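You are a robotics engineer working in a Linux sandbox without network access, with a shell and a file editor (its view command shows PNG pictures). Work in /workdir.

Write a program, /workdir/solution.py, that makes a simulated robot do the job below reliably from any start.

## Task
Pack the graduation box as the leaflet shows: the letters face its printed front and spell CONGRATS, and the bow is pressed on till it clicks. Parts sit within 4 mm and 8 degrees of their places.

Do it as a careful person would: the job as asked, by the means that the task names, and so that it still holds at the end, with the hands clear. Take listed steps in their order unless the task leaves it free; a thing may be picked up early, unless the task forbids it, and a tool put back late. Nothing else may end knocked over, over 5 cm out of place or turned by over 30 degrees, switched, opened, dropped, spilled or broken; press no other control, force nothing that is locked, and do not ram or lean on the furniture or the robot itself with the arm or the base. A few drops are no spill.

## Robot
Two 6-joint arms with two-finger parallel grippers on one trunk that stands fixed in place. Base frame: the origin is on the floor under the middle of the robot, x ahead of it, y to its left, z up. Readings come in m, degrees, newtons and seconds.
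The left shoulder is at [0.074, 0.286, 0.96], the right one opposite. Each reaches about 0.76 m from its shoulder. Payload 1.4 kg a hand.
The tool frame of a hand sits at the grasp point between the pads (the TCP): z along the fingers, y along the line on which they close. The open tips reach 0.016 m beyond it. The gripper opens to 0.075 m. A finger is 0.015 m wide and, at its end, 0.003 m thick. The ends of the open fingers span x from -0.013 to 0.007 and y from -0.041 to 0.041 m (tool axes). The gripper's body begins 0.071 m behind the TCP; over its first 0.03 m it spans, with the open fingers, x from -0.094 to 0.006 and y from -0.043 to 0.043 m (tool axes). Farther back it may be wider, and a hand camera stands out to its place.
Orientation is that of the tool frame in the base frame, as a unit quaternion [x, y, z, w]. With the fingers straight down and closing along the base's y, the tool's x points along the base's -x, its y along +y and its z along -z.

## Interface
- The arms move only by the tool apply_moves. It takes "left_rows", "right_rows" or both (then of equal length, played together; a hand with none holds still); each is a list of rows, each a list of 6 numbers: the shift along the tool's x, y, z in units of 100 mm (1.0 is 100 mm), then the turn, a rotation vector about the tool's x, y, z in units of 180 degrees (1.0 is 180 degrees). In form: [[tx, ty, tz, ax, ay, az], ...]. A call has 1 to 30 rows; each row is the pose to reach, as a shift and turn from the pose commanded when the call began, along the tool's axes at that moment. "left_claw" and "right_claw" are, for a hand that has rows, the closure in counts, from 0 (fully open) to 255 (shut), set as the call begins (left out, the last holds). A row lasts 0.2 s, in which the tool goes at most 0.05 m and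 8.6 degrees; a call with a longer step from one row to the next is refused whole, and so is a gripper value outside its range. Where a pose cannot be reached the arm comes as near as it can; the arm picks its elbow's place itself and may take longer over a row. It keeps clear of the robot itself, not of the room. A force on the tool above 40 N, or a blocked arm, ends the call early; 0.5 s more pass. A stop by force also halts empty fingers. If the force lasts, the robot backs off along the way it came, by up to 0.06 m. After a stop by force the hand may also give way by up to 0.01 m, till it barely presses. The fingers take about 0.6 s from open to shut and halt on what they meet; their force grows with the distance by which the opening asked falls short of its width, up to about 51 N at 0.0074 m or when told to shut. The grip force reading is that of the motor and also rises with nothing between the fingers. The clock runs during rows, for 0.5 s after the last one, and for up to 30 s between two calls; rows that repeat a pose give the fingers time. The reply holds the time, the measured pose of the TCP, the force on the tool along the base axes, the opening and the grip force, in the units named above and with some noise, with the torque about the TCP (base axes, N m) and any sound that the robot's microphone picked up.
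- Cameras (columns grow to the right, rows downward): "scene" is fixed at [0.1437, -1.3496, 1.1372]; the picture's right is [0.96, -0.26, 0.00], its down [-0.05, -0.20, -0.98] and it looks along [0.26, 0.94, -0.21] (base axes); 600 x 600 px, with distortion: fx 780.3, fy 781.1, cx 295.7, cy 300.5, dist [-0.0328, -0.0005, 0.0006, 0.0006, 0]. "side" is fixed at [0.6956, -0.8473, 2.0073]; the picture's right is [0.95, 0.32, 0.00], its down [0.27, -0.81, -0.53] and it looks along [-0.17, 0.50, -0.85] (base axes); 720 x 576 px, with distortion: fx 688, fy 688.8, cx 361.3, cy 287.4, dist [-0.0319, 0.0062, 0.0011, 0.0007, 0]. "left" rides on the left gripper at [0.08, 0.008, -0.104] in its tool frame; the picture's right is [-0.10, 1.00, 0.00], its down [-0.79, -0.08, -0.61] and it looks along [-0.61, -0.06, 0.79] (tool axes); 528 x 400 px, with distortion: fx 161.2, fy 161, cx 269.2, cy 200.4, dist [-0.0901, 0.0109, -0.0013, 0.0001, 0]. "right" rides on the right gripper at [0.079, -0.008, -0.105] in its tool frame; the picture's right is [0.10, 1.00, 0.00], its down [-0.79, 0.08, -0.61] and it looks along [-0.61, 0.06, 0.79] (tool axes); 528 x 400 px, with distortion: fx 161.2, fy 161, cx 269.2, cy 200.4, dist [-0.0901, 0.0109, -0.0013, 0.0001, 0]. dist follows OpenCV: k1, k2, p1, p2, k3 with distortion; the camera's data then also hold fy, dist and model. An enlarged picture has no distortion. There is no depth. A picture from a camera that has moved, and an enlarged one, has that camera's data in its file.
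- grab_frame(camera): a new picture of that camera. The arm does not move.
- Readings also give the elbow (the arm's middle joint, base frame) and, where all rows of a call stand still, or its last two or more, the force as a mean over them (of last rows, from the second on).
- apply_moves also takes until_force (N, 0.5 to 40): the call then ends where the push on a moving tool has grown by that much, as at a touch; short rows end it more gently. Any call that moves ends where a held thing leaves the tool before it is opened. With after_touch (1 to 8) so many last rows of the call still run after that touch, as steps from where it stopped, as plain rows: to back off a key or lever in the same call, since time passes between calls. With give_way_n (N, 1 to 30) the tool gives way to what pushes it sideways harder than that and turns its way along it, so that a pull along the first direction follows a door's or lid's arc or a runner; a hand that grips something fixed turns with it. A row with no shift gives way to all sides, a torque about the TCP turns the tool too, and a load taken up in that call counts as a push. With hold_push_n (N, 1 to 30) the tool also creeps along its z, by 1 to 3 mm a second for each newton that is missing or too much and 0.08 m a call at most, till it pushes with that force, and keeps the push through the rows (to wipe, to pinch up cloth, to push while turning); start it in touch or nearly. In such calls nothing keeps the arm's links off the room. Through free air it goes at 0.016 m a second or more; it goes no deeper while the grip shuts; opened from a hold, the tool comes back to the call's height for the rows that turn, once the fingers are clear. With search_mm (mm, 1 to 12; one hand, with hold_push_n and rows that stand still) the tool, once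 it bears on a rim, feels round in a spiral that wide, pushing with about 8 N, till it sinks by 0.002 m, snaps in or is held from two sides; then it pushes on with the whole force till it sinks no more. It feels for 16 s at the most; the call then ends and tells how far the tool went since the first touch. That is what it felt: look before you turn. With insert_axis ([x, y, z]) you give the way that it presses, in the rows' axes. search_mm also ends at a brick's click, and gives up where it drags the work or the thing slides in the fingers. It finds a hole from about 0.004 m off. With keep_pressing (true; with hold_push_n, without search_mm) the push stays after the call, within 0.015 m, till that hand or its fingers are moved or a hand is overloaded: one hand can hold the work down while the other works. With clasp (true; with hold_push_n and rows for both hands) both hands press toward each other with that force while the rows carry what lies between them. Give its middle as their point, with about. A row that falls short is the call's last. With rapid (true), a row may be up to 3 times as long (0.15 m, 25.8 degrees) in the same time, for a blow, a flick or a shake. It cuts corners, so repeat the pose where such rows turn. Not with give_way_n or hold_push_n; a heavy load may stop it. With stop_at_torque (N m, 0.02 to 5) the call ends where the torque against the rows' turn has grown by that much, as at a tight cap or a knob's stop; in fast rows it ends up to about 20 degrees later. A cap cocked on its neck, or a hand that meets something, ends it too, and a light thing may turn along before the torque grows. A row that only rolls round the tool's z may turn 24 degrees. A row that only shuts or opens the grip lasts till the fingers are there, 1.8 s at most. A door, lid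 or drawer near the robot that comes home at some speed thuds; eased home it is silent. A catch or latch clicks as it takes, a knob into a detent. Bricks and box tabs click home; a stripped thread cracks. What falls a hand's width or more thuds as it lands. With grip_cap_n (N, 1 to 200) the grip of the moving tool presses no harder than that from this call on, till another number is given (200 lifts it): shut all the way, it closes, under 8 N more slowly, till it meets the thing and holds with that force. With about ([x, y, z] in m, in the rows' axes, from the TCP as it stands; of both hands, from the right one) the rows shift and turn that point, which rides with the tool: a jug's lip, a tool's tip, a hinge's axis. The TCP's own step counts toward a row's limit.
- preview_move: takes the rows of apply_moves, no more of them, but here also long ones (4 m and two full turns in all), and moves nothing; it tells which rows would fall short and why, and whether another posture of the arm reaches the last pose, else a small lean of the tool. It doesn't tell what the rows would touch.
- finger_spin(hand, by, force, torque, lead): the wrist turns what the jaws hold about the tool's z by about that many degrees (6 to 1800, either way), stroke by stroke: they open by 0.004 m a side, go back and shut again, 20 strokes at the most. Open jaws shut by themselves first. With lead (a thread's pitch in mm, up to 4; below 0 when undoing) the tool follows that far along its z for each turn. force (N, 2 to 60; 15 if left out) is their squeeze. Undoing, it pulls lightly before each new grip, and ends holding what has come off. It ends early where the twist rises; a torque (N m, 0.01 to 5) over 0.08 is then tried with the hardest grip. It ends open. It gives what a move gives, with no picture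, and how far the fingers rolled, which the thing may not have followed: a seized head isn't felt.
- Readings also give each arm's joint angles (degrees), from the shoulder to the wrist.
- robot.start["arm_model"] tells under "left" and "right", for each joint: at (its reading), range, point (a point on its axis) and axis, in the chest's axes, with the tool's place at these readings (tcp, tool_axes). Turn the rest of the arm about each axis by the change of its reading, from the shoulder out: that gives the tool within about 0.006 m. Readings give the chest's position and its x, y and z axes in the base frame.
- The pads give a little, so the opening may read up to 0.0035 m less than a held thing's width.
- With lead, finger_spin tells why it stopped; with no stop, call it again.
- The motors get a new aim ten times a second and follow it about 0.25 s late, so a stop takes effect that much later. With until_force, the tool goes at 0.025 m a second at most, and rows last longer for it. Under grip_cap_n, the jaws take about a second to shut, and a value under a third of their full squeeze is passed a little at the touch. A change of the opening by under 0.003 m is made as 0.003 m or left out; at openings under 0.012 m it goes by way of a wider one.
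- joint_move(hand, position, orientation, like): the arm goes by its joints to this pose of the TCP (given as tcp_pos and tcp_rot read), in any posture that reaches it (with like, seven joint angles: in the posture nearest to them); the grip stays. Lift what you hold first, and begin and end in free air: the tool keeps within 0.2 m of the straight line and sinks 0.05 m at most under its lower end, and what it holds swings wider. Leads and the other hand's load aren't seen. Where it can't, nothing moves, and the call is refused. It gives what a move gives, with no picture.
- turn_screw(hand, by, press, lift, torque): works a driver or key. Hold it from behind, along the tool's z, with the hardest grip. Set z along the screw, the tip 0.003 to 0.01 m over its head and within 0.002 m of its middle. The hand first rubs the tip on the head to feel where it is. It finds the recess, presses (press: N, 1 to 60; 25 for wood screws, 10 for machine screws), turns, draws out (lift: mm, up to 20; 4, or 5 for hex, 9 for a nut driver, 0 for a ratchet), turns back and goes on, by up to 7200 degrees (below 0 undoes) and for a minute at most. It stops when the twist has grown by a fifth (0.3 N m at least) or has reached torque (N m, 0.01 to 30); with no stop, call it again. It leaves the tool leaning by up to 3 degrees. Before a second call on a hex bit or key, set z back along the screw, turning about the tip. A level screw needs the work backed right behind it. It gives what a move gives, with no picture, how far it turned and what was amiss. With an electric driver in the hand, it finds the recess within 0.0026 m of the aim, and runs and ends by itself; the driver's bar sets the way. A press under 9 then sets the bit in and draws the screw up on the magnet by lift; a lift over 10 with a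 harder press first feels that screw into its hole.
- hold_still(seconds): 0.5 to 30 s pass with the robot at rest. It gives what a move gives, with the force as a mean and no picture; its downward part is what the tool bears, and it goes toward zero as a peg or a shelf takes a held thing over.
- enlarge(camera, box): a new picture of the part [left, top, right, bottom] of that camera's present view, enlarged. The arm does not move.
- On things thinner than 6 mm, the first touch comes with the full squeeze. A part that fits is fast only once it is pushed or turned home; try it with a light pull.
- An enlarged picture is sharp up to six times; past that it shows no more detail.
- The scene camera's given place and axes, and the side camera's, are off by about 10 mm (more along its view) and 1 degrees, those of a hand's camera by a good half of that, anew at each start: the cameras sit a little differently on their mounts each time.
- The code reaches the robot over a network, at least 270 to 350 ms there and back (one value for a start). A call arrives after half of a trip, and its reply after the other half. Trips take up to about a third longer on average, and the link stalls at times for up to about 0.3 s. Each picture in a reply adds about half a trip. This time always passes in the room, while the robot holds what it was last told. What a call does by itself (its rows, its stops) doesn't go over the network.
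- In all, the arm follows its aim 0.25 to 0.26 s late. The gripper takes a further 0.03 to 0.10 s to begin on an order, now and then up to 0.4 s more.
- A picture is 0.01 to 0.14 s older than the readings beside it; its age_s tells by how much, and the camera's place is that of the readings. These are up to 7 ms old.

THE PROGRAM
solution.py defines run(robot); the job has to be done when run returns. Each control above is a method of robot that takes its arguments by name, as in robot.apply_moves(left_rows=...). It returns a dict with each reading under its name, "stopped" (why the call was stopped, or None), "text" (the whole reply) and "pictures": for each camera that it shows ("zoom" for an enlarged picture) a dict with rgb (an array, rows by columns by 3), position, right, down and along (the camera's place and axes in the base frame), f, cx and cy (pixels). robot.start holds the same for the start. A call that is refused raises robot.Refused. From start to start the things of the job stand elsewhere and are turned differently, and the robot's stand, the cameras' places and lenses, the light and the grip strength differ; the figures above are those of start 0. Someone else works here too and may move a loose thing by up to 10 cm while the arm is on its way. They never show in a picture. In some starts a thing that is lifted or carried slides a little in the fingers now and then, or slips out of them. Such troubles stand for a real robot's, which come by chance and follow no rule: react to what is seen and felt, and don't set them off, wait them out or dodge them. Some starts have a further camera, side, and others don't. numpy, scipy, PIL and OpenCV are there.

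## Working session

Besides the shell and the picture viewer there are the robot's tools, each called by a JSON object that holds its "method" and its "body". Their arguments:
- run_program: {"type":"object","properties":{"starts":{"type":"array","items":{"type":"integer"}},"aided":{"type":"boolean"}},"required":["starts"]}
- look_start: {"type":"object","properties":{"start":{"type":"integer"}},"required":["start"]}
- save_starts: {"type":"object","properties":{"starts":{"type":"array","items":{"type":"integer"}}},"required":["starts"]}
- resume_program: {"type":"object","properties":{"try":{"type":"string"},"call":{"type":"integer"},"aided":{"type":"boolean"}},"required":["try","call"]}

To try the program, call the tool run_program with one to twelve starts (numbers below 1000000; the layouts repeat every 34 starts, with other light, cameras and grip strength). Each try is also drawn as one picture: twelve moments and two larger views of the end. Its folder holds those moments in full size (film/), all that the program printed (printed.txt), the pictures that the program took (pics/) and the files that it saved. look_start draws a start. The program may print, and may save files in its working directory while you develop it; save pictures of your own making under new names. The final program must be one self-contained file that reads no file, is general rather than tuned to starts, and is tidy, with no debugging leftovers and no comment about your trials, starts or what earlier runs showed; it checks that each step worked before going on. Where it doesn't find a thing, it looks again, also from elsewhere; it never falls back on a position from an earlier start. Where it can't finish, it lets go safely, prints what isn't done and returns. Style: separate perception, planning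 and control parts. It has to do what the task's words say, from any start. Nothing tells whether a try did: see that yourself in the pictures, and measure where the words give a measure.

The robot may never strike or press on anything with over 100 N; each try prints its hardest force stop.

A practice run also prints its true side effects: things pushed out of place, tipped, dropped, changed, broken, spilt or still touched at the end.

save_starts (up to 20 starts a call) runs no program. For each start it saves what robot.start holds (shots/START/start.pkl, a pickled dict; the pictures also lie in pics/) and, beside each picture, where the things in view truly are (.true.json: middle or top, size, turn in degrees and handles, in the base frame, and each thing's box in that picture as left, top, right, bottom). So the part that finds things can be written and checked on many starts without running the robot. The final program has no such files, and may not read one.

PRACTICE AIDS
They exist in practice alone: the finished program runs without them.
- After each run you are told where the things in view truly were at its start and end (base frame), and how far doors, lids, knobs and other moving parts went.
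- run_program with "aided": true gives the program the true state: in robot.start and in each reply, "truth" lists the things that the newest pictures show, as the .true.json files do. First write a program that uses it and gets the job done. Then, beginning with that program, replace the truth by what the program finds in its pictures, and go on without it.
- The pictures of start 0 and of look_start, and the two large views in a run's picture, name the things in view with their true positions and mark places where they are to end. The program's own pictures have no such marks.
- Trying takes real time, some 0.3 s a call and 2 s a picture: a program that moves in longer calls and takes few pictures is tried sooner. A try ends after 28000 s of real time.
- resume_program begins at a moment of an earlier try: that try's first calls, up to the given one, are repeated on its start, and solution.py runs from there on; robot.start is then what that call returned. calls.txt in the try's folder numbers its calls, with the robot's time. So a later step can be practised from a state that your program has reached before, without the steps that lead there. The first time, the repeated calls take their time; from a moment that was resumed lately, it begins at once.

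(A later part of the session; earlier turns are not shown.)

```bash
cd /workdir && cat src/40_calibration.py src/50_planning.py src/55_moves.py
```

```text
# ======================================================================================
# Perception: calibration of both arms on the box
# ======================================================================================

class Calibration:
    """The errors of both arms, the table's height and the kit's scale, from many views of the box."""

    # Joint offsets, sag, camera mount, drift, backlash and tilt of the shoulder, as in Kinematics.
    USUAL = np.r_[np.zeros(6), [0.035 * DEG] * 2, np.zeros(10), -0.5 * DEG, 0, Kinematics.BACKLASH, [-0.22 * DEG] * 2]
    SPREAD = np.r_[np.array([0.4, 0.4, 0.5, 3.5, 2.5, 2.5, 0.03, 0.03]) * DEG, [7 * MM] * 3, [0.5 * DEG] * 3,
                   [0.03] * 3, [0.5 * DEG] * 3, 0.2 * Kinematics.BACKLASH, [0.2 * DEG] * 2]
    SLACK = np.r_[[0.6 * MM] * 3, [0.12 * DEG] * 3]
    MIDDLE = np.array([0, 25, 80, 70, 90, 0]) * DEG

    def __init__(self, models, table):
        self.models = models
        self.mounts = {side: model.mount for side, model in models.items()}
        self.sights = {side: [] for side in models}
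        self.errors = {side: np.zeros(len(self.SPREAD)) for side in models}
        self.first_table = table
        self.fingers_seen = dict.fromkeys(models, False)
        self.kit = np.array([0.5, 0, table, 0, 0.97])

    @property
    def box(self):
        return upright(*self.kit[:4])

    @property
    def scale(self):
        return self.kit[4]

    def guesses(self, side, view):
        """Where the box may be; an arm without any sight yet may be far off."""
        if self.sights[side]:
            yield self.box
            return
        for table in self.kit[2] + np.array([0, 0.03, -0.03]):
            yield alike(candidates([view], Box(self.scale), table)[0][1], self.box)

    def sight(self, side, view):
        """Looks for the box in one more view and refines that arm. Returns whether it was found."""
        reaches = np.array([40, 30, 25, 20, 14, 9, 5, 3, 2, 1]) * MM
        fit = max((fit_shape([view], Box(self.scale), guess, [0.03] * 3 + [5 * DEG] * 3, reaches)
                   for guess in self.guesses(side, view)), key=lambda fit: fit.support)
        if fit.support < (0.7 if self.sights[side] else 0.85) or fit.points < 40:
            return False
        first_arm = not any(sights for other, sights in self.sights.items() if other != side)
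        if first_arm and not self.sights[side]:
            self.kit[[0, 1, 3]] = *origin(fit.pose)[:2], heading(fit.pose)
        lever = inverse(fit.pose) @ view.hand
        stretched = ramp(view.joints[2], 45 * DEG, 25 * DEG)
        slack = unscrew(lever @ screw(np.diag(self.SLACK * (1 + stretched))) @ inverse(lever))
        covariance = np.linalg.inv(fit.information + np.eye(6)) + slack.T @ slack
        seen = inverse(view.pose) @ fit.pose
        seen[:3, 3] /= self.scale
        self.sights[side].append((view.joints, view.lag, seen, np.linalg.cholesky(np.linalg.inv(covariance)).T))
        self.refine([side], first_arm, 8)
        return True

    def sight_fingers(self, side, views):
        """Finds the camera's true place on the hand from the outline of the fingers."""
        model = self.models[side]
        for view in views:
            view.pose = model.camera_in_hand
        reaches = np.array([14, 10, 7, 5, 3, 2, 1, 1]) * MM
        fit = fit_shape(views, Fingers(), np.eye(4), [8 * MM] * 3 + [0.5 * DEG] * 3, reaches)
        self.fingers_seen[side] = fit.support > 0.5
        model.camera_in_hand = inverse(fit.pose) @ model.camera_in_hand if self.fingers_seen[side] else model.mount
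        self.refine([other for other, sights in self.sights.items() if sights])

    def refine(self, sides, with_kit=True, rounds=30):
        """Fits from the present values and afresh; near a stretched elbow the fit has false minima."""
        def misses(values, least_bend):
            if with_kit:
                self.kit = values[-5:].copy()
            self.errors.update(zip(sides, values[:len(sides) * len(self.SPREAD)].reshape(len(sides), -1).copy()))
            usual = [(self.kit[2] - self.first_table) / 0.05, (self.scale - 0.97) / 0.05]
            return np.concatenate([usual] + [self.apply(side, least_bend) for side in sides])

        def solve(values, least_bend=0.0):
            return least_squares(misses, values, loss="soft_l1", f_scale=2, x_scale=steps, max_nfev=rounds, args=[least_bend])

        errors, kit = np.concatenate([self.errors[side] for side in sides]), self.kit[:5 * with_kit]
        steps = np.r_[np.ones(len(errors)), np.full(len(kit), 0.01)]
        results = solve(np.r_[errors, kit]), solve(solve(np.r_[0 * errors, kit], 50 * DEG).x)
        misses(min(results, key=lambda result: result.cost).x, 0.0)

    def apply(self, side, least_bend):
        """Puts the errors into the arm's model. Returns how badly they fit, in standard deviations."""
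        model = self.models[side]
        values = self.USUAL + self.errors[side] * self.SPREAD
        model.offsets, model.flex, mount, model.drift, model.backlash, tilt = np.split(values, [6, 8, 14, 20, 26])
        model.mount = self.mounts[side] @ screw(mount)
        model.stance = shift(*model.base) @ turn(X, model.sign * tilt[0]) @ turn(Y, tilt[1]) @ shift(*-model.base)
        astray = origin(model.camera(self.MIDDLE) @ inverse(model.mount)) - origin(model.forward(self.MIDDLE))
        used = [sight[0][2] > least_bend for sight in self.sights[side]]
        loose = origin(model.mount @ inverse(model.camera_in_hand)) * self.fingers_seen[side]
        return np.r_[self.errors[side], astray / (6 * MM), loose / (1.5 * MM), self.misfit(side)[used].ravel()]

    def misfit(self, side):
        model = self.models[side]
        joints, lags, seen, weights = map(np.array, zip(*self.sights[side]))
        expected = inverse(model.camera(joints + model.play(lags))) @ self.box
        expected[:, :3, 3] /= self.scale
        return np.einsum("nij,nj->ni", weights, unscrew(inverse(seen) @ expected))


# ======================================================================================
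# Planning
# ======================================================================================

def viewing_poses(model, target, table, count):
    """Poses that look at the target from as different joint angles as possible, in a short tour."""
    distance, tilt, swing, roll = lattice([0.24, 0.3, 0.36], np.arange(0, 50, 10) * DEG,
                                          np.arange(-45, 46, 15) * DEG, np.array([-25, 0, 25]) * DEG).T
    poses = tool_pose(np.zeros(3), model.azimuth(target) + swing, tilt) @ turn(Z, roll)
    aim = origin(model.camera_in_hand) + distance[:, None] * [-0.17, 0, 0.985]
    poses[:, :3, 3] = target - np.einsum("nij,nj->ni", poses[:, :3, :3], aim)
    cameras = origin(poses @ model.camera_in_hand)
    good = (model.margin(poses) > 3 * DEG) & (origin(poses)[:, 2] > table + 0.15) & (cameras[:, 2] > table + 0.18)
    good &= (origin(poses)[:, 0] < target[0] + 0.02) & (length(origin(poses)[:, :2] - model.base[:2]) > 0.27)
    poses = poses[good & (model.joints(poses, 2)[:, 2] > 32 * DEG)]
    joints = model.joints(poses) * [2, 1, 1, 1, 1, 0.5]
    chosen = [np.argmin(length(joints - joints.mean(0)))]
    while len(chosen) < count:
        chosen.append(np.argmax(length(joints[:, None] - joints[chosen]).min(1)))
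    tour = [chosen.pop(0)]
    while chosen:
        tour.append(chosen.pop(np.argmin(length(joints[chosen] - joints[tour[-1]]))))
    return poses[tour]


def radial_pose(model, outward, radius, height, tilt):
    """A pose in the arm's own plane; the angle counts from straight ahead towards the arm's side."""
    azimuth = -model.sign * outward * DEG
    point = model.base + [radius * np.cos(azimuth), radius * np.sin(azimuth), height]
    return tool_pose(point, azimuth, tilt * DEG)


PARKING = (35, 0.3, 0.03, 5)
FIRST_LOOKS = [(0.0, 0.0), (0.06, 0.0), (0.0, 0.12), (0.0, -0.12), (-0.08, 0.0)]
SEARCH = [(0.0, 0.0), (0.0, 0.1), (0.0, -0.1), (-0.1, 0.0), (0.08, 0.0)]
SURVEY = {"left": [(-0.08, -0.03), (-0.12, 0.2), (0.1, 0.16), (0.1, 0.42), (-0.12, 0.46)],
          "right": [(0.06, -0.02), (-0.12, -0.12), (0.12, -0.36), (-0.1, -0.42), (-0.18, -0.28)]}


def overview_pose(model, target, distance=0.38):
    """The pose from which the target is seen best: steeply, clear of the fingers, from about that far."""
    radius, height, tilt = lattice(np.arange(0.26, 0.56, 0.02), np.arange(0.17, 0.38, 0.02), np.arange(-10, 41, 4) * DEG).T
    azimuth = model.azimuth(target)
    points = np.c_[model.base[:2] + radius[:, None] * [np.cos(azimuth), np.sin(azimuth)], target[2] + height]
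    poses = tool_pose(points, azimuth, tilt)
    cameras = poses @ model.camera_in_hand
    rays, seen = target - origin(cameras), carry(inverse(cameras), target)
    cost = (length(rays[:, :2]) / rays[:, 2]) ** 2 + 4 * (length(rays) / distance - 1) ** 2
    cost += 6 * (np.arctan2(seen[:, 1], seen[:, 2]) + 28 * DEG) ** 2
    allowed = (model.margin(poses) > 0) & (length(points[:, :2] - model.base[:2]) < max(0.3, length(target[:2] - model.base[:2]) - 0.05))
    return poses[np.argmin(np.where(allowed, cost, np.inf))]


# ======================================================================================
# Planning: grasps, moves and paths
# ======================================================================================

HOVER = 0.04
PRESSING_FORCES = range(4, 32, 3)
TILTS = np.r_[np.arange(4, 53, 4), 54, 56, 58, 62, 66] * DEG


def twists(shape):
    return turn(Z, np.arange(shape.symmetry) * 2 * np.pi / shape.symmetry)


def grasps(shape):
    """The hand's poses in the part's frame, for each turn of its symmetry and each way to hold it."""
    grip = shape.grip
    x, y, azimuth, _ = np.repeat(grip.spots, len(TILTS), 0).T
    hands = tool_pose(np.c_[x, y, 0 * x] * shape.unit, azimuth, np.resize(TILTS, len(x))) @ shift(*-PAD)
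    hands[:, 2, 3] += np.maximum(grip.height * shape.unit, grip.floor * shape.unit - carry(hands, TIP)[:, 2])
    return twists(shape)[:, None] @ hands


def opening(shape):
    return min(FULL_GAP, shape.grip.width * shape.unit + 2 * shape.grip.slack * MM)


def closure(shape):
    """Soft parts are squashed by a set amount only, since the capped force overshoots at times."""
    return shape.grip.width * shape.unit - shape.grip.squash * MM if shape.grip.squash else 0


def letting_go(shape):
    return opening(shape) - 6 * MM


def awkwardness(model, hands):
    """How badly the arm stands at these poses; infinite out of reach."""
    joints = model.joints(hands, 2)
    margin = np.minimum(joints - JOINT_LOW, JOINT_HIGH - joints).min(-1)
    radial = model.azimuth(origin(hands))
    swing = np.abs(wrap(np.arctan2(-hands[..., 0, 1], hands[..., 1, 1]) - radial))
    cost = ((np.pi - lean(hands)) / (40 * DEG)) ** 2 + (swing / (60 * DEG)) ** 2 + 2 * ramp(margin, 8 * DEG, 0) ** 2
    cost += 5 * ramp(joints[..., 2], 80 * DEG, JOINT_LOW[2]) ** 2 + 3 * ramp(model.sign * radial, 55 * DEG, 85 * DEG)
    return np.where((margin > 0) & (swing < 85 * DEG) & (np.abs(radial) < 85 * DEG), cost, np.inf)


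def crowding(hands, gap, obstacles, table):
    """How close the hand comes to things at these poses; infinite where it would touch them."""
    centres, radii = hand_balls(gap)
    points = carry(hands, centres)
    near = [thing for thing in obstacles if length(origin(hands) - thing.middle).min(initial=1) < thing.shape.radius + 0.2]
    gaps = np.array([(distance - radii).min(-1) for distance in [points[..., 2] - table] + [thing.distance(points) for thing in near]])
    return np.where(gaps.min(0) > MM, np.sum(4 * ramp(gaps, 10 * MM, 0) ** 3, 0), np.inf)


@dataclass
class Seat:
    """A part's place: a point of its base, how deep it goes in there, and the thing that it lines up with."""

    base: Thing
    point: np.ndarray
    depth: float
    guide: Thing

    @classmethod
    def on_table(cls, pose):
        spot = Thing("table", None, pose)
        return cls(spot, np.zeros(3), 0.01, spot)

    @property
    def pose(self):
        return upright(*carry(self.base.pose, self.point), heading(self.guide.pose))

    def holds(self, thing):
        miss = inverse(self.pose) @ thing.pose
        turned = thing.shape.symmetry <= 2 and abs(wrap(heading(miss), np.pi)) > 6 * DEG
        return length(origin(miss)[:2]) < 4.5 * MM + thing.shape.wobble * thing.shape.pivot * MM and abs(miss[2, 3]) < 4 * MM and not turned


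@dataclass
class Move:
    """The arm that is to move a thing, and the pose of its hand in the thing's frame."""

    side: str
    grasp: np.ndarray
    cost: float


class Planner:
    def __init__(self, scene, models):
        self.scene, self.models = scene, models

    def hand_costs(self, side, hands, gap, thing):
        model = self.models[side]
        cost = awkwardness(model, hands) + 0.2 * awkwardness(model, shift(z=0.6 * HOVER) @ hands)
        within = np.isfinite(cost)
        cost[within] += crowding(hands[within], gap, self.scene.others(thing), self.scene.table)
        return cost

    def costs(self, thing, pose, gap):
        """For each arm, each turn and each grasp, the cost of having the thing at that pose."""
        hands = pose @ grasps(thing.shape)
        clear = Thing(thing.name, thing.shape, pose).distance(carry(hands[0], CAMERA)) > CAMERA_RADIUS + 4 * MM
        own = np.where(clear, np.repeat(thing.shape.grip.spots, len(TILTS), 0)[:, 3], np.inf)
        return np.array([own + self.hand_costs(side, hands, gap, thing) for side in self.models])

    def taking(self, thing, pose):
        return self.costs(thing, pose, opening(thing.shape))

    def putting(self, thing, pose):
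        costs = self.costs(thing, pose, letting_go(thing.shape))
        return costs + thing.shape.snug * 12 * ramp(np.resize(TILTS, costs.shape[-1]), 36 * DEG, 56 * DEG)

    def cheapest(self, thing, costs):
        arm, twist, style = np.unravel_index(np.argmin(costs), costs.shape)
        return Move(list(self.models)[arm], grasps(thing.shape)[twist, style], costs.min())

    def best_move(self, thing, taking, putting):
        return self.cheapest(thing, taking + putting.min(1, keepdims=True))

    def transfer(self, thing, goal):
        return self.best_move(thing, self.taking(thing, thing.pose), self.putting(thing, goal))

    def drag(self, thing, goal):
        """A move along the table that keeps one grasp all the way."""
        return self.cheapest(thing, np.mean([self.taking(thing, pose) for pose in slide(thing.pose, goal, 4)], 0))

    def attitude(self, side, thing, hold, goal):
        """How to turn and tip a thing at its goal, as it lies in the hand, so that the arm stands well."""
        axis = np.r_[inverse(hold)[:2, 1], 0]
        shares = np.linspace(-1, 1, 5)
        attitudes = twists(thing.shape)[:, None] @ screw(np.outer(shares * thing.shape.most_lean, np.r_[0, 0, 0, axis]))
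        cost = self.hand_costs(side, goal @ attitudes @ inverse(hold), letting_go(thing.shape), thing) + 3 * np.abs(shares)
        return attitudes[np.unravel_index(np.argmin(cost), cost.shape)] if np.isfinite(cost.min()) else None

    def pressing(self, thing):
        """The arm that is to press on top of the thing with shut fingers, and the pose of its hand."""
        top, choices = carry(thing.pose, [0, 0, thing.shape.height]), []
        for side, model in self.models.items():
            hands = tool_pose(top, model.azimuth(top), TILTS) @ shift(*-TIP)
            choices += zip(self.hand_costs(side, hands, 0, thing), itertools.repeat(side), hands)
        return min(choices, key=lambda choice: choice[0])[1:]

    def room(self, shape, poses, obstacles):
        """At each pose, the least distance from the part's footprint to the table's edge and to the obstacles."""
        rims = carry(poses, shape.footprint)
        edge = depth_in(self.scene.outline, rims[..., :2])
        return np.min([edge] + [thing.beside(rims) for thing in obstacles], 0).min(-1)

    def free_places(self, thing, reserved=(), count=24):
        """Places to set the thing down, those first that are handy for an arm and near to it."""
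        yaws = [0] if thing.shape.symmetry > 2 else np.arange(0, 180, 30) * DEG
        x, y, yaw = lattice(np.arange(0.25, 0.7, 0.03), np.arange(-0.66, 0.67, 0.03), yaws).T
        poses = upright(x, y, self.scene.table, yaw)
        room = self.room(thing.shape, poses, self.scene.others(thing) + list(reserved))
        handy = np.min([np.abs(length(np.c_[x, y] - model.base[:2]) - 0.38) for model in self.models.values()], 0)
        order = np.argsort(handy + 0.3 * apart(poses, thing.pose) - 2 * np.minimum(room, 0.05))
        return poses[order[room[order] > 0.02][:count]]

    def stopover(self, thing, goal=None, reserved=()):
        """The best place to set the thing down on its way to the goal, the move there, and the cost of both moves."""
        taking = self.taking(thing, thing.pose)
        putting = np.zeros(taking.shape) if goal is None else self.putting(thing, goal)
        best = None, None, np.inf
        for place in self.free_places(thing, reserved):
            there = self.taking(thing, place)
            move = self.best_move(thing, taking, there)
            cost = move.cost + self.best_move(thing, there, putting).cost
            if cost < best[2]:
                best = place, move, cost
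        return best

    def tow(self, insert, goal):
        """How to draw the insert nearer with shut fingers in a hole: the arm, the hand's path and where it ends."""
        side = min(self.models, key=lambda side: length(self.models[side].base - insert.middle))
        model, putting, best = self.models[side], self.putting(insert, goal), (np.inf, None, None)
        holes = carry(insert.pose, np.c_[SLOTS, np.full(len(SLOTS), 3)] * insert.shape.unit)
        swings, tilts = np.meshgrid(np.array([-20, 0, 20]) * DEG, TILTS, indexing="ij")
        for hole, slant in itertools.product(holes[np.argsort(length(holes - model.base))[:4]], np.arange(-60, 61, 20) * DEG):
            way = -turn(Z, model.azimuth(hole) + slant)[:3, 0]
            tips = hole + np.arange(0, 0.17, 0.02)[:, None] * way
            hands = tool_pose(tips[:, None, None], model.azimuth(tips)[:, None, None] + swings, tilts) @ shift(*-TIP)
            costs = self.hand_costs(side, hands, 0, insert)
            for count, pose in enumerate(trail(insert.pose, tips + 0.022 * way, 0.012), 2):
                worst = costs[:count].min(2).max(0)
                if not np.isfinite(worst.min()) or self.room(insert.shape, pose, self.scene.others(insert)) < 0:
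                    break
                taking = self.taking(insert, pose)
                cost = 0.5 * worst.min() + min(taking.min(), 15) + min(self.best_move(insert, taking, putting).cost, 12)
                cost += 20 * max(length(origin(pose) - model.base), 0.6)
                if cost < best[0]:
                    chosen = np.argmin(worst)
                    best = cost, hands[np.arange(count), chosen, costs[:count, chosen].argmin(1)], pose
        if best[1] is None:
            raise Trouble("the insert is out of reach")
        return side, *best[1:]

    def swept(self, thing, goal):
        return [Thing(thing.name, thing.shape, pose) for pose in slide(thing.pose, goal, 7)]

    def in_the_way(self, thing, goal):
        swept = self.swept(thing, goal)
        return [other for other in self.scene.cakes + [self.scene.bow]
                if min(part.beside(other.middle) for part in swept) < other.shape.radius + 0.02]

    def packing_cost(self, poses):
        """How awkward the corner slots are to fill, with the box at each of these poses."""
        scene, cost = self.scene, 0
        for side, shape, height in (("left", scene.cakes[0].shape, 4), ("right", scene.picks[0].shape, 20)):
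            hands = grasps(shape)[::max(1, shape.symmetry // 8)].reshape(-1, 4, 4)
            for x, y in (SLOTS[0], SLOTS[3], SLOTS[4], SLOTS[7]):
                slots = poses @ shift(x * shape.unit, y * shape.unit, height * shape.unit)
                cost = cost + np.minimum(awkwardness(self.models[side], slots[:, None] @ hands).min(1), 12)
        return cost

    def packing_places(self):
        """Places for the box, the best first: handy for both arms, with little to clear away."""
        scene, box = self.scene, self.scene.box
        x, y, yaw = lattice(np.arange(-0.2, 0.01, 0.02), np.arange(-0.09, 0.1, 0.03), np.arange(-20, 31, 10) * DEG).T
        poses = upright(*(origin(box.pose) + np.c_[x, y, 0 * x]).T, heading(box.pose) + yaw)
        fixed = [scene.rack, scene.insert, scene.lid]
        room = np.min([self.room(box.shape, pose, fixed) for pose in slide(box.pose, poses, 5)[1:]], 0)
        poses = np.r_[[box.pose], poses[room > 0.02]]
        cost = self.packing_cost(poses) + 4 * (np.arange(len(poses)) > 0)
        cost += [1.0 * len(self.in_the_way(box, pose)) for pose in poses]
        return poses[np.argsort(cost)], np.sort(cost)


def slide(first, last, count):
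    """Poses from one upright pose to another."""
    share = np.linspace(0, 1, count).reshape((-1,) + (1,) * (np.ndim(last) - 2))
    points = origin(first) + share[..., None] * (origin(last) - origin(first))
    return upright(*np.moveaxis(points, -1, 0), heading(first) + share * wrap(heading(last) - heading(first)))


def trail(pose, hooks, play, gyration=0.085):
    """The poses of a flat thing that a hook with some play draws along a line of points."""
    point = carry(inverse(pose), hooks[0])
    for hook in hooks[1:] - play * unit_length(hooks[1] - hooks[0]):
        lever = np.cross([0, 0, 1], carry(pose, point) - origin(pose)) / gyration
        step = np.linalg.solve(np.eye(3) + np.outer(lever, lever), hook - carry(pose, point))
        pose = upright(*origin(pose) + step, heading(pose) + lever @ step / gyration)
        yield pose


def blend(first, last, shares=np.linspace(0, 1, 16)):
    """Poses along the straight line from one to the other."""
    poses = first @ screw(shares[:, None] * unscrew(inverse(first) @ last))
    poses[:, :3, 3] = origin(first) + shares[:, None] * (origin(last) - origin(first))
    return poses


def swing(model, first, last, dip):
    """Poses from one to the other that go round the arm's base, drawn in by the dip at half way."""
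    time = np.linspace(0, 1, 32)
    shares = time - (dip > 0) * 0.9 * np.sin(2 * np.pi * time) / (2 * np.pi)
    planes = shift(*model.base) @ turn(Z, np.interp(shares, [0, 1], model.azimuth(origin(np.array([first, last])))))
    local = blend(inverse(planes[0]) @ first, inverse(planes[-1]) @ last, shares)
    local[:, 0, 3] -= np.clip(local[:, 0, 3] - 0.3, 0, dip * np.sin(np.pi * time))
    return planes @ local


def bent(joints, least):
    """Draws the hand towards the shoulder as far as is needed to keep the elbow bent."""
    return joints + np.maximum(least - joints[..., 2:3], 0) * [0, -0.49, 1, -0.51, 0, 0]


def within_reach(model, poses, least_bend):
    return model.forward(bent(model.backward(poses), least_bend))


def route(scene, model, first, last, gap, load=None):
    """The way up and the way across, as low as is safe with that load and high without one."""
    centres, radii = hand_balls(gap)
    if load:
        centres = np.r_[centres, carry(inverse(first) @ load.pose, load.shape.footprint)]
        radii = np.r_[radii, np.full(len(centres) - len(radii), 5 * MM + 0.15 * load.shape.radius)]
    bends = np.clip(model.backward(np.array([first, last]))[:, 2], 30 * DEG, 45 * DEG)
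    lowest, ways = max(first[2, 3], last[2, 3], 0 if load else scene.table + 0.135), []
    for height in lowest + np.arange(0, 0.17, 0.015):
        up, down = (within_reach(model, blend(end, shift(z=height - end[2, 3]) @ end), bend) for end, bend in zip((first, last), bends))
        for dip in (0, 0.06, 0.12):
            across = within_reach(model, swing(model, up[-1], down[-1], dip), np.linspace(*bends, 32)[:, None])
            points = carry(across, centres)
            room = min((thing.distance(points) - radii).min() - thing.shape.berth for thing in scene.others(load))
            if room > 0:
                return up, across
            ways.append((room, up, across))
    return max(ways, key=lambda way: way[0])[1:]
```

```bash
cd /workdir && cat build.sh dev/wrap.py dev/x7.py dev/off.py dev/v.py dev/ed.py; cat dev/chk.py
```

```text
#!/bin/bash
# build.sh [experiment [snapshot.pkl]]: with an experiment file the development wrapper is added
cd /workdir
if [ -n "$1" ]; then cat src/[0-8]*.py dev/wrap.py dev/$1.py > solution.py; else cat src/*.py | grep -Ev '^\s*(if fit: )?note\(' > solution.py; fi
if [ -n "$2" ]; then python3 -c "
import sys,zlib,base64,re
f=sys.argv[1]; print('SNAP_N =',re.findall(r'job(\d+)',f)[0]); print('SNAP =',repr(base64.b85encode(zlib.compress(open(f,'rb').read())).decode()))" $2 >> solution.py; fi
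python3 -m py_compile solution.py


# ---------------- development wrapper ----------------
import pickle as _pk, time as _time, copy as _copy
class Spy:
    def __init__(s, robot):
        s._r = robot; s.start = robot.start; s.Refused = robot.Refused; s.n = 0; s.log = []
    def __getattr__(s, name):
        if name.startswith('__'): raise AttributeError(name)
        def call(**kw):
            s.n += 1
            r = getattr(s._r, name)(**kw)
            e = {k: v for k, v in r.items() if k != 'pictures'}
            if r.get('pictures'): e['cam'] = {k: v for k, v in r['pictures']['zoom'].items() if k != 'rgb'}
            s.log.append((s.n, name, kw, e))
            extra = [l for l in r['text'].split('\n') if not l.startswith(('clock', 'left', 'right', 'chest'))] if name != 'enlarge' else []
            if r.get('stopped') or extra: print('  [%d] STOPPED %s' % (s.n, [x[:70] for x in extra])); _b.print('[%d] %s' % (s.n, str(r['stopped'] or extra).split(': ')[-1][:22]), end='; ')
            return r
        return call
class _P(_pk.Pickler):
    def persistent_id(s, o): return 'robot' if isinstance(o, Spy) else None
    def reducer_override(s, o):
        if isinstance(o, type) and o.__name__ in globals() and globals()[o.__name__] is o and o.__module__ == Spy.__module__:
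            return eval, ("__import__('builtins')._G['%s']" % o.__name__,)
        if isinstance(o, View):
            d = dict(o.__dict__); d['rgb'] = None; d['colours'] = {}
            return object.__new__, (View,), d
        return NotImplemented
import builtins as _b; _b._G = globals()
def dump(o, name):
    with open(name, 'wb') as f: _P(f).dump(o)
def undump(name, robot=None):
    u = type('U', (_pk.Unpickler,), dict(persistent_load=lambda s, p: robot))(open(name, 'rb')); return u.load()
VIEWS = []
_look = Eye.look
def _look2(self, box=Eye.WIDE):
    v = _look(self, box); v.call = self.robot.n; v.side = self.arm.side; v.white = (np.median(self.tints, 0) * self.level).astype(np.float32)
    c = _copy.copy(v); c.rgb = None; c.colours = {}; VIEWS.append(c); return v
Eye.look = _look2
MOVES = []
_follow = Arm.follow
def _follow2(self, path, free=True, **o):
    q0 = self.joints; r = _follow(self, path, free, **o)
    MOVES.append(dict(call=self.robot.n, side=self.side, q0=q0, goal=np.array(path[-1]), q=self.joints, cmd=self.command, free=free, stopped=r)); return r
Arm.follow = _follow2
def finish(spy):
    dump(dict(views=VIEWS, moves=MOVES, log=spy.log), 'log.pkl')
NOTES = []
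def _truth(spy, thing):
    col = dict(zip(LETTERS, 'red orange yellow green teal blue purple pink'.split()))
    nm = col[thing.name[-1]] + ' letter' if thing.name.startswith('pick') else thing.name.replace(' cake', ' bite')
    T = [t for t in spy.log[-1][3].get('truth', []) if nm in t['name']]
    return min(T, key=lambda t: length(np.array(t['centre']) - thing.middle)) if T else None
def note(kind, thing, a, b):
    spy = _b._SPY; f = lambda v: ' '.join('%5.1f' % x for x in v)
    if isinstance(b, Fit):
        d = unscrew(b.pose @ inverse(thing.pose)); d[:3] = origin(b.pose) - origin(thing.pose)
        t = _truth(spy, thing); e = ''
        if t: e = ' | truth ' + f((carry(b.pose, [0, 0, (t['foot_top_z'][1] - t['foot_top_z'][0]) / 2]) - t['centre']) / MM) + ' yaw %.1f' % (wrap(heading(b.pose) - t['yaw'] * DEG - np.pi / 2, np.pi / 4 if 'cake' in thing.name else np.pi) / DEG)
        NOTES.append(dict(kind=kind, name=thing.name, shape=thing.shape, before=thing.pose.copy(), fit=b, calls=[v.call for v in a], truth=t, blockers=[(o.shape, o.pose.copy()) for o in _b._JOB.scene.others(thing)]))
        print('[%d] %-7s %-10s sup %.2f n %3d d %s | %s%s' % (spy.n, kind, thing.name[:10], b.support, b.points, f(d[:3] / MM), f(d[3:] / DEG), e))
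    elif kind == 'miss': print('[%d] miss    %-10s max %.1f z %s' % (spy.n, thing.name[:10], length(a[:, :2]).max() / MM, f([a[:, 2].min() / MM, a[:, 2].max() / MM]))); NOTES.append(dict(kind=kind, name=thing.name, call=spy.n, miss=a))
    elif kind == 'stand':
        t = _truth(spy, thing); B = _truth(spy, _b._JOB.scene.box); e = ''
        if t and B: e = 'truth ' + f(carry(inverse(upright(*B['centre'], B['yaw'] * DEG)), t['centre'])[:2] / MM - np.array(SLOTS[LETTERS.index(thing.name[-1])]) * max(B['size']) / .278) + ' tilt %d' % t['tilt']
        print('[%d] stand   %-10s %s yaw %.1f %s' % (spy.n, thing.name, f(carry(inverse(a), b)[:2] / MM), wrap(heading(thing.pose) - heading(a), np.pi) / DEG, e))
    elif kind == 'lost': print('[%d] LOST %s' % (spy.n, thing.name)); _b.print('[%d] lost %s' % (spy.n, thing.name), end='; ')
    elif kind == 'move': print('==', thing.name, a.side, 'tilt %d cost %.1f' % (round((np.pi - lean(a.grasp)) / DEG), a.cost))
    elif kind == 'result':
        m = inverse(a.pose) @ thing.pose; print('[%d] result  %-10s %s yaw %.1f %s' % (spy.n, thing.name[:10], f(origin(m) / MM), wrap(heading(m), np.pi) / DEG, a.holds(thing))); snapshot(spy, _b._JOB)
    else:
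        p = PAD; az = b.model.azimuth(origin(a)); d = turn(Z, -az)[:3, :3] @ (carry(b.pose, p) - carry(a, p)); r = turn(Z, -az)[:3, :3] @ unscrew(b.pose @ inverse(a))[3:]
        NOTES.append(dict(kind=kind, name=thing.name, d=d, r=r, call=spy.n, joints=b.joints, gap=b.gap))
        print('[%d] %-7s %-10s err %s | %s gap %.1f grip %.1f F %s J3 %d' % (spy.n, kind, thing.name[:10], f(d / MM), f(r / DEG), b.gap / MM, b.reply[b.side + '_gripper_force'], f(b.reply[b.side + '_force']), b.joints[2] / DEG))
def finish(spy):
    dump(dict(views=VIEWS, moves=MOVES, log=spy.log, notes=NOTES), 'log.pkl')
def snapshot(spy, job):
    dump(job, 'job%d.pkl' % spy.n)
_LINES = []
def print(*a):
    _LINES.append(' '.join(map(str, a))); open('out.txt', 'a').write(_LINES[-1] + '\n')
def resume(robot):
    """Continues from a snapshot if this is a resumed try."""
    spy = _b._SPY = Spy(robot); np.set_printoptions(precision=1, suppress=True, linewidth=170)
    if robot.start['clock'] > 1:
        import io, base64, zlib
        u = type('U', (_pk.Unpickler,), dict(persistent_load=lambda s, p: spy))(io.BytesIO(zlib.decompress(base64.b85decode(SNAP)))); job = u.load(); spy.n = SNAP_N
        for arm in job.arms.values(): arm.note(robot.start); arm.__dict__.setdefault('weight', 0.0)
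        _b._JOB = job
        for t in job.scene.things: t.shape.__init__(t.shape.unit / MM, *([t.name[-1], t.shape.colour] if isinstance(t.shape, Pick) else []))
    else:
        job = _b._JOB = Job(spy); job.calibrate(); snapshot(spy, job)
    return spy, job
def run(robot):
    import traceback
    try: spy, job = resume(robot); job.pack()
    except Trouble as e: _b.print('TROUBLE', e)
    except Exception as e: print(traceback.format_exc()); _b.print('CRASH', repr(e)[:100])
    finally: finish(_b._SPY)
# offline helpers: loads the current sources and a run's views
import glob,os,sys,numpy as np,cv2,copy,time
exec(''.join(open(f).read() for f in sorted(glob.glob('/workdir/src/[0-8]*.py')))+open('/workdir/dev/wrap.py').read())
sys.path.insert(0,'/workdir/dev'); os.system('/workdir/dev/keep.sh')
from grid import grid
from tr import truth
np.set_printoptions(precision=3,suppress=True,linewidth=170)
def rundir(n,st): return '/workdir/runs/%03d_start%d'%(n,st)
class Run:
    def __init__(s,n,st):
        s.d=rundir(n,st); s.st=st; L=undump(s.d+'/log.pkl'); s.views={v.call:v for v in L['views']}; s.moves=L['moves']; s.log=L['log']; s.notes=L.get('notes')
        s.files=sorted([f for f in glob.glob(s.d.replace('/runs/','/keep/')+'/*_zoom.png')],key=lambda f:int(os.path.basename(f).split('_')[0]))
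        s.files=dict(zip(sorted(s.views),s.files[-len(s.views):]))
        s.job=undump(s.d+'/job.pkl') if os.path.exists(s.d+'/job.pkl') else None
    def view(s,call,recal=False):
        v=copy.copy(s.views[call]); v.raw=cv2.imread(s.files[call])
        v.rgb=cv2.GaussianBlur(np.minimum(v.raw[...,::-1]/v.white,255/v.white.max()).astype(np.float32),(0,0),0.7); v.colours={}
        if recal: v.model=s.job.arms[v.side].model; v.locate()
        return v
def overlay(v,items,up=1.2,label=None):
    im=cv2.resize(v.raw,None,fx=up,fy=up,interpolation=cv2.INTER_CUBIC)
    for it in items:
        shape,pose=it[:2]; col=it[2] if len(it)>2 else (0,0,255)
        for p,n,c in (visible_contour(v,shape,pose,()) if hasattr(shape,'contour') else [(shape,0,0)]):
            for q in v.project(carry(pose,p))[0]:
                if abs(q).max()<3000: cv2.circle(im,tuple(np.round((q+0.5)*up*4-2).astype(int)),3,col,-1,cv2.LINE_AA,2)
    cv2.putText(im,label or '%d %s'%(v.call,v.side),(3,14),0,0.5,(0,255,255),1)
    return im
def show(ims,cols=3,w=634,h=479): grid(ims,'/workdir/dev/g.png',cols,w,h)
SETS=sorted([(22,15),(22,17),(22,3),(22,14),(21,1),(21,7)]+[(24,i) for i in (0,2,4,5,6,8,9,10,11,12)],key=lambda x:x[1])
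def survey(n,st):
    R=Run(n,st); return R,[R.view(v.call,True) for v in R.job.views],R.job.calibration
def survey(n,st):
    R=Run(n,st); f=sorted(glob.glob(R.d+'/job*.pkl'),key=os.path.getmtime)[0]; R.job=undump(f); return R,[R.view(v.call,True) for v in R.job.views],R.job.calibration
del print
# v.py run start cols calls... : overlays of noted fits
from off import *
R=Run(int(sys.argv[1]),int(sys.argv[2])); ims=[]; cols=int(sys.argv[3]); up=1.2 if cols<4 else 0.9
for c in map(int,sys.argv[4:]):
    ns=[n for n in R.notes if 'calls' in n and n['calls'][-1]==c]
    v=R.view(c); ims.append(overlay(v,[(n['shape'],n['fit'].pose) for n in ns[-1:]],up))
show(ims,cols,int(528*up),int(400*up))

def sub(p, *pairs):
    p='/workdir/src/'+p if '/' not in p else p
    s=open(p).read()
    for a,b in pairs:
        assert s.count(a)==1, (p,a,s.count(a))
        s=s.replace(a,b)
    open(p,'w').write(s)
def cut(p,a,b,new):
    p='/workdir/src/'+p if '/' not in p else p
    s=open(p).read(); i=s.index(a); j=s.index(b,i+1) if b else len(s)
    open(p,'w').write(s[:i]+new+s[j:])
# chk.py run : end state of all its starts from the truth, and a digest
from off import *
import re
def judge(T):
    P=lambda t: upright(*t['centre'],t['yaw']*DEG)
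    B=[t for t in T if 'box' in t['name']][0]; s=max(B['size'])/.278; z0=B['foot_top_z'][0]; I=inverse(upright(*B['centre'][:2],z0,B['yaw']*DEG)); out=[]; bad=[]
    cols='red orange yellow green teal blue'.split(); w={}
    for t in T:
        p=carry(I,t['centre'])/MM; n=t['name']; y=abs(wrap((t['yaw']-B['yaw'])*DEG,np.pi))/DEG
        if 'insert' in n: k,g='ins',[0,0,21*s]
        elif 'cake' in n:
            i=np.argmin(length(np.array(SLOTS)*s-p[:2])); k,g,y='cake',np.r_[SLOTS[i],23.7]*s,0
            if not n.startswith(FLAVOURS[i]): bad.append('flavour')
        elif 'pick' in n: k,g='pick',np.r_[SLOTS[cols.index(n.split()[0])],50.7]*s
        else: continue
        e=length(p-g); w.setdefault(k,[]).append((e,y,t.get('tilt',0)))
        if e>4 or y>8 or t.get('tilt',0)>5: bad.append('%s %.1f/%d/%d'%(n[:6],e,y,t.get('tilt',0)))
    return 's %.3f '%s+' '.join('%s %.1f/%d'%(k,*np.max(v,0)[:2]) for k,v in w.items())+(' BAD '+','.join(bad[:3]) if bad else '')
if __name__=='__main__':
  for n in sys.argv[1:]:
    for d in sorted(glob.glob('/workdir/runs/%03d_*'%int(n)),key=lambda d:int(d.split('start')[1])):
        L=undump(d+'/log.pkl')['log']; T={}
        full=[e[3]['truth'] for e in L if len(e[3].get('truth',[]))>=16]
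        o=open(d+'/out.txt').read() if os.path.exists(d+'/out.txt') else ''
        print(d.split('_')[-1],'calls',len(L),'moves',o.count('\n=='),'fails',re.findall(r'\[(\d+)\] result.*False',o),'snap' in o,judge(full[-1]) if full else '')
```

```bash
cd /workdir && head -c 3500 runs/043_start5/out.txt; echo ......; head -c 2000 runs/043_start15/out.txt
```

```text
== red velvet cake left tilt 8 cost 0.1
[86] locate  red velvet sup 0.91 n 237 d   0.0   0.6   2.0 |   0.2  -0.1   0.9 | truth   3.5   1.4   2.3 yaw 22.4
[88] locate  red velvet sup 0.87 n 264 d  -0.9   0.5  -1.8 |   0.1  -0.2  -0.1 | truth   2.6   2.0   0.5 yaw 22.3
[90] down    red velvet err   0.3  -0.1  -0.2 |  -0.1  -0.1   0.3 gap 61.9 grip 0.2 F  -0.1  -0.1   0.7 J3 91
[92] locate  red velvet sup 0.88 n 246 d  -0.1  -0.1  -0.6 |   0.2  -0.0   0.2 | truth   2.5   1.9  -0.2 yaw -22.5
  [94] STOPPED ['stopped in row 1 (left hand): the held thing left the tool; the comman']
[94] gripped red velvet err   0.4   0.0   0.0 |  -0.4  -0.2   0.6 gap 37.2 grip 4.0 F   0.3   0.5   2.3 J3 91
[97] hold    red velvet sup 0.84 n 170 d   0.9   0.4  -1.2 |   0.3  -0.1   1.0 | truth   5.8   1.8   0.9 yaw 21.6
[97] miss    red velvet max 2.1 z  16.0  16.0
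[98] hover   red velvet err  -3.2   0.6  -5.0 |   0.4   0.7  -0.0 gap 37.2 grip 3.7 F  -0.1   0.1   0.2 J3 76
[100] hold    red velvet sup 0.87 n 172 d   0.9   0.5  -1.1 |   0.4  -0.1   1.1 | truth   5.7   1.8   0.7 yaw 21.8
[100] miss    red velvet max 3.5 z  -5.1  -5.1
[101] seated  red velvet err  -4.9   1.3  -0.7 |   0.4   1.1   0.2 gap 37.2 grip 3.3 F  -1.9  -0.2   3.6 J3 77
[103] hold    red velvet sup 0.85 n 176 d   1.6   0.9  -0.8 |   1.3  -1.6   1.7 | truth   6.3   2.3  -0.0 yaw 22.0
[106] locate  red velvet sup 0.85 n 271 d  -0.9  -0.8   1.2 |   0.4  -0.2  -0.3 | truth   5.3   1.9   1.5 yaw 21.7
== bow left tilt 12 cost 0.4
[109] locate  bow        sup 0.99 n 204 d  -0.2  -1.1  -0.2 |   0.2   0.1  -0.2
[111] locate  bow        sup 0.98 n 235 d  -0.3  -0.3  -0.3 |   0.2   0.2  -0.1
[113] down    bow        err  -2.3  -0.2  -2.4 |   0.0   0.4   0.3 gap 64.2 grip 0.1 F  -0.2  -0.6   0.7 J3 89
[115] locate  bow        sup 1.00 n 223 d  -0.5   0.1  -0.2 |   0.1   0.2  -0.0
  [117] STOPPED ['stopped in row 1 (left hand): the held thing left the tool; the comman']
[117] gripped bow        err  -1.7   1.8  -2.8 |   0.1   0.5   0.6 gap 38.8 grip 2.5 F  -0.4  -0.6   2.5 J3 89
[120] hold    bow        sup 0.77 n 125 d   0.3  -0.6  -1.1 |  -0.4   1.1  -1.0
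[120] miss    bow        max 0.9 z  19.3  19.3
[121] hover   bow        err  -1.7   0.9  -2.0 |   0.0   0.3   0.1 gap 38.8 grip 2.7 F   0.1   0.1   1.3 J3 73
[123] hold    bow        sup 0.77 n 125 d   0.2  -0.6  -1.0 |  -0.4   1.2  -1.1
[123] miss    bow        max 2.1 z  -2.2  -2.2
[124] seated  bow        err  -4.2   1.1  -0.7 |   0.2   0.7  -0.1 gap 38.8 grip 2.8 F  -1.5   0.5   2.1 J3 74
[126] hold    bow        sup 0.77 n 126 d   0.1  -0.6  -0.9 |  -0.4   1.6  -1.0
[129] locate  bow        sup 0.99 n 237 d   0.1   0.3  -0.2 |   0.1   0.1   1.4
== box left tilt 24 cost 1.0
[132] locate  box        sup 0.99 n 313 d  -0.5   1.2  -1.0 |   0.2  -0.0   0.0 | truth   0.4   0.4  -0.2 yaw 89.1
[134] locate  box        sup 0.63 n 271 d   4.9   5.5   0.4 |   0.1   0.1   0.1 | truth   8.3 -46.1  -0.3 yaw 89.2
[136] down    box        err  -1.9   1.2  -2.0 |   0.2   0.4   0.2 gap 19.8 grip 0.0 F   0.3   0.8   0.6 J3 63
[138] locate  box        sup 0.56 n 234 d  -0.0  -0.0  -0.7 |   0.1   0.1  -0.0 | truth   8.3 -46.1  -1.0 yaw 89.2
[139] gripped box        err  -1.9   1.1  -1.3 |   0.2   0.3   0.3 gap 0.0 grip 15.7 F  -1.1   0.2   0.5 J3 63
[139] LOST box
[142] again   box        sup 1.00 n 172 d  -3.9   4.7  -0.3 |   0.0   0.1   0.1 | truth   2.1  -1.3   0.0 yaw 89.1
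== box left tilt 20 cost 0.8
[144] locate  box        sup 0.99 n 286 d  -0.3   2.2  -0.2 |......
== chocolate cake left tilt 8 cost 0.2
[86] locate  chocolate  sup 0.93 n 221 d  -1.6   1.5   2.5 |   0.1  -0.2   0.5 | truth   0.7  -0.1   3.2 yaw -22.5
[88] locate  chocolate  sup 0.90 n 254 d  -1.4  -0.4  -1.8 |  -0.2  -0.1   0.0 | truth  -0.7  -0.4   1.4 yaw -22.4
[90] down    chocolate  err  -2.1   0.1  -0.7 |   0.1   0.2   0.1 gap 60.9 grip 0.0 F  -0.3  -0.7   1.2 J3 76
[92] locate  chocolate  sup 0.90 n 241 d  -0.6  -0.4  -0.9 |  -0.0   0.3  -0.1 | truth  -1.2  -0.9   0.5 yaw 22.4
[94] gripped chocolate  err  -1.9   1.7  -0.4 |   0.3   0.3  -0.2 gap 36.3 grip 4.4 F  -0.8   0.5   1.3 J3 75
[98] hold    chocolate  sup 0.76 n 167 d   1.0   0.8  -1.1 |   0.2   0.2  -0.7 | truth   0.4  -0.4   1.6 yaw 22.4
[98] miss    chocolate  max 4.1 z  50.0  50.0
[99] hover   chocolate  err  -1.5   0.0  -1.1 |   0.0   0.2   0.2 gap 36.3 grip 4.4 F   0.6   0.0   0.4 J3 93
[101] hold    chocolate  sup 0.80 n 167 d   1.2   0.8  -1.2 |   0.2   0.0  -0.8 | truth  -0.1   0.8   1.4 yaw 22.2
[101] miss    chocolate  max 1.4 z  -1.6  -1.6
[102] seated  chocolate  err  -3.3   0.7   0.9 |   0.0   0.7  -0.2 gap 36.3 grip 3.6 F  -1.2   0.0   2.7 J3 93
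[104] hold    chocolate  sup 0.80 n 170 d   1.6   1.1  -1.1 |   0.8  -0.9  -0.8 | truth  -0.2   1.7   2.0 yaw -22.2
[107] locate  chocolate  sup 0.89 n 260 d  -0.6  -0.8   2.1 |   0.4  -0.3  -0.2 | truth  -0.7   1.0   2.8 yaw -22.4
== lemon cake left tilt 4 cost 0.0
[110] locate  lemon cake sup 0.89 n 259 d  -2.0   0.7   1.3 |   0.1  -0.2   0.9 | truth  -1.1   0.2   1.9 yaw 21.9
[112] locate  lemon cake sup 0.89 n 265 d  -0.3  -0.4  -0.7 |   0.1  -0.1   0.2 | truth  -1.4  -0.2   1.2 yaw 22.1
[114] down    lemon cake err  -2.2   0.6  -1.7 |   0.1   0.6  -0.2 gap 60.3 grip 0.1 F  -0.5   0.6   1.5 J3 78
[116] locate  lemon cake sup 0.87 n 250 d  -0.6  -0.1  -0.4 |   0.1  -0.0  -0.0 | truth  -1.9  -0.3   0.8 yaw 22.1
[118] gripped lemon cake err  -1.8   1.3  -1.4 |   0.1   0.6  -0.2 gap 36.3 grip 3.8 F  -0.8   0.0   2.0 J3 78
[121] hold    lemon 
```

```bash
cd /workdir && tail -n 40 runs/043_start5/out.txt | head -n 14 | cut -c1-125; echo ......; tail -n 40 runs/043_start15/out.txt | head -n 16| cut -c1-125
```

```text
[192] again   insert     sup 0.98 n 218 d   1.8   0.0   1.4 |  -0.2  -0.0   0.2 | truth  -1.2  -1.9   2.2 yaw 89.2
== insert right tilt 54 cost 6.8
[194] locate  insert     sup 0.97 n 178 d   2.0  -0.3  -0.4 |  -0.2  -0.3  -0.0 | truth   0.7  -2.3   1.8 yaw 89.1
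[196] locate  insert     sup 0.95 n 248 d  -1.6   0.1  -1.6 |  -0.2  -0.5   0.0 | truth  -1.0  -2.2   0.2 yaw 89.1
[198] down    insert     err  -4.0   7.3  -0.7 |  -0.0   0.8   0.8 gap 47.1 grip 0.1 F  -3.0   0.1   0.4 J3 48
[200] locate  insert     sup 0.49 n 275 d  -0.8   0.0  -0.6 |  -0.3  -0.4  -0.1 | truth  -1.8  -2.1  -0.4 yaw 89.1
[200] LOST insert
[203] again   insert     sup 0.97 n 234 d  -0.7  -0.1   1.2 |  -0.3  -0.1   0.1 | truth  -0.7  -2.0   2.0 yaw 89.1
== insert right tilt 54 cost 6.8
[205] locate  insert     sup 0.97 n 182 d   1.2  -0.2  -0.0 |  -0.2  -0.3  -0.0 | truth   0.5  -2.2   2.0 yaw 89.1
[207] locate  insert     sup 0.92 n 235 d  -1.7   0.0  -2.2 |  -0.2  -0.4   0.0 | truth  -1.3  -2.2  -0.2 yaw 89.1
[209] down    insert     err  -3.5   6.4  -0.7 |   0.0   0.3   0.7 gap 47.1 grip 0.1 F  -2.5   0.2   1.3 J3 50
[211] locate  insert     sup 0.49 n 276 d  -0.4  -0.0  -0.3 |  -0.1  -0.4   0.0 | truth  -2.7  -2.2  -0.5 yaw 89.1
[211] LOST insert
......
[217] locate  insert     sup 0.98 n 267 d   0.7   0.5   0.6 |  -0.1  -0.3   0.3 | truth   1.3  -0.4   3.1 yaw -89.9
[219] locate  insert     sup 0.80 n 325 d  -0.4   0.5  -3.3 |  -0.0  -0.3  -0.1 | truth   0.9   0.2  -0.1 yaw 89.9
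[221] down    insert     err  -0.3  -0.9  -0.4 |   0.0   0.4  -0.1 gap 0.0 grip 0.2 F  -0.3   0.0   1.3 J3 25
[223] locate  insert     sup 0.71 n 242 d  -2.3  -2.3   0.1 |   0.1  -0.2  -0.3 | truth  -1.4  -2.2  -0.0 yaw 89.6
[223] LOST insert
[226] again   insert     sup 0.90 n 261 d  -2.1   1.4   2.6 |  -0.1  -0.1  -0.2 | truth   0.9  -0.6   2.8 yaw 89.8
[228] locate  insert     sup 0.98 n 206 d   0.8  -0.5  -0.8 |  -0.2  -0.3   0.2 | truth   1.6  -1.1   2.0 yaw -89.9
[230] locate  insert     sup 0.81 n 354 d  -1.1   2.3  -2.4 |   0.0  -0.3  -0.0 | truth   0.5   1.1  -0.4 yaw -90.0
[232] down    insert     err   0.2  -0.5   0.2 |   0.1   0.3  -0.0 gap 0.0 grip 0.0 F  -3.3   0.0   0.6 J3 26
[234] locate  insert     sup 0.47 n 242 d  -1.5  -2.8  -0.3 |   0.0  -0.0  -0.4 | truth  -0.9  -1.7  -0.7 yaw 89.6
[234] LOST insert
[237] again   insert     sup 0.89 n 262 d  -2.2  -1.6   3.0 |  -0.1  -0.1  -0.2 | truth   0.8  -0.6   3.1 yaw 89.8
[239] locate  insert     sup 0.97 n 221 d   0.8   0.1  -1.3 |  -0.1  -0.3   0.3 | truth   1.5  -0.5   1.9 yaw -89.9
[241] locate  insert     sup 0.81 n 325 d  -0.7   2.0  -2.3 |   0.1  -0.4  -0.0 | truth   0.8   1.5  -0.5 yaw -89.9
[243] down    insert     err  -0.1  -1.0   0.8 |  -0.1   0.2   0.0 gap 0.0 grip 17.5 F  -5.2  -0.2   1.4 J3 26
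[245] locate  insert     sup 0.53 n 240 d  -1.7  -3.4   0.3 |   0.0  -0.2  -0.4 | truth  -0.9  -1.8  -0.2 yaw 89.7
```

```bash
cd /workdir/dev && python3 v.py 43 5 3 194 196 200 && cp g.png g1.png && python3 v.py 43 15 3 228 230 234 && python3 -c "
import cv2,numpy as np
cv2.imwrite('g.png',np.vstack([cv2.imread('g1.png'),cv2.imread('g.png')]))"
```

```text
(no output)
```

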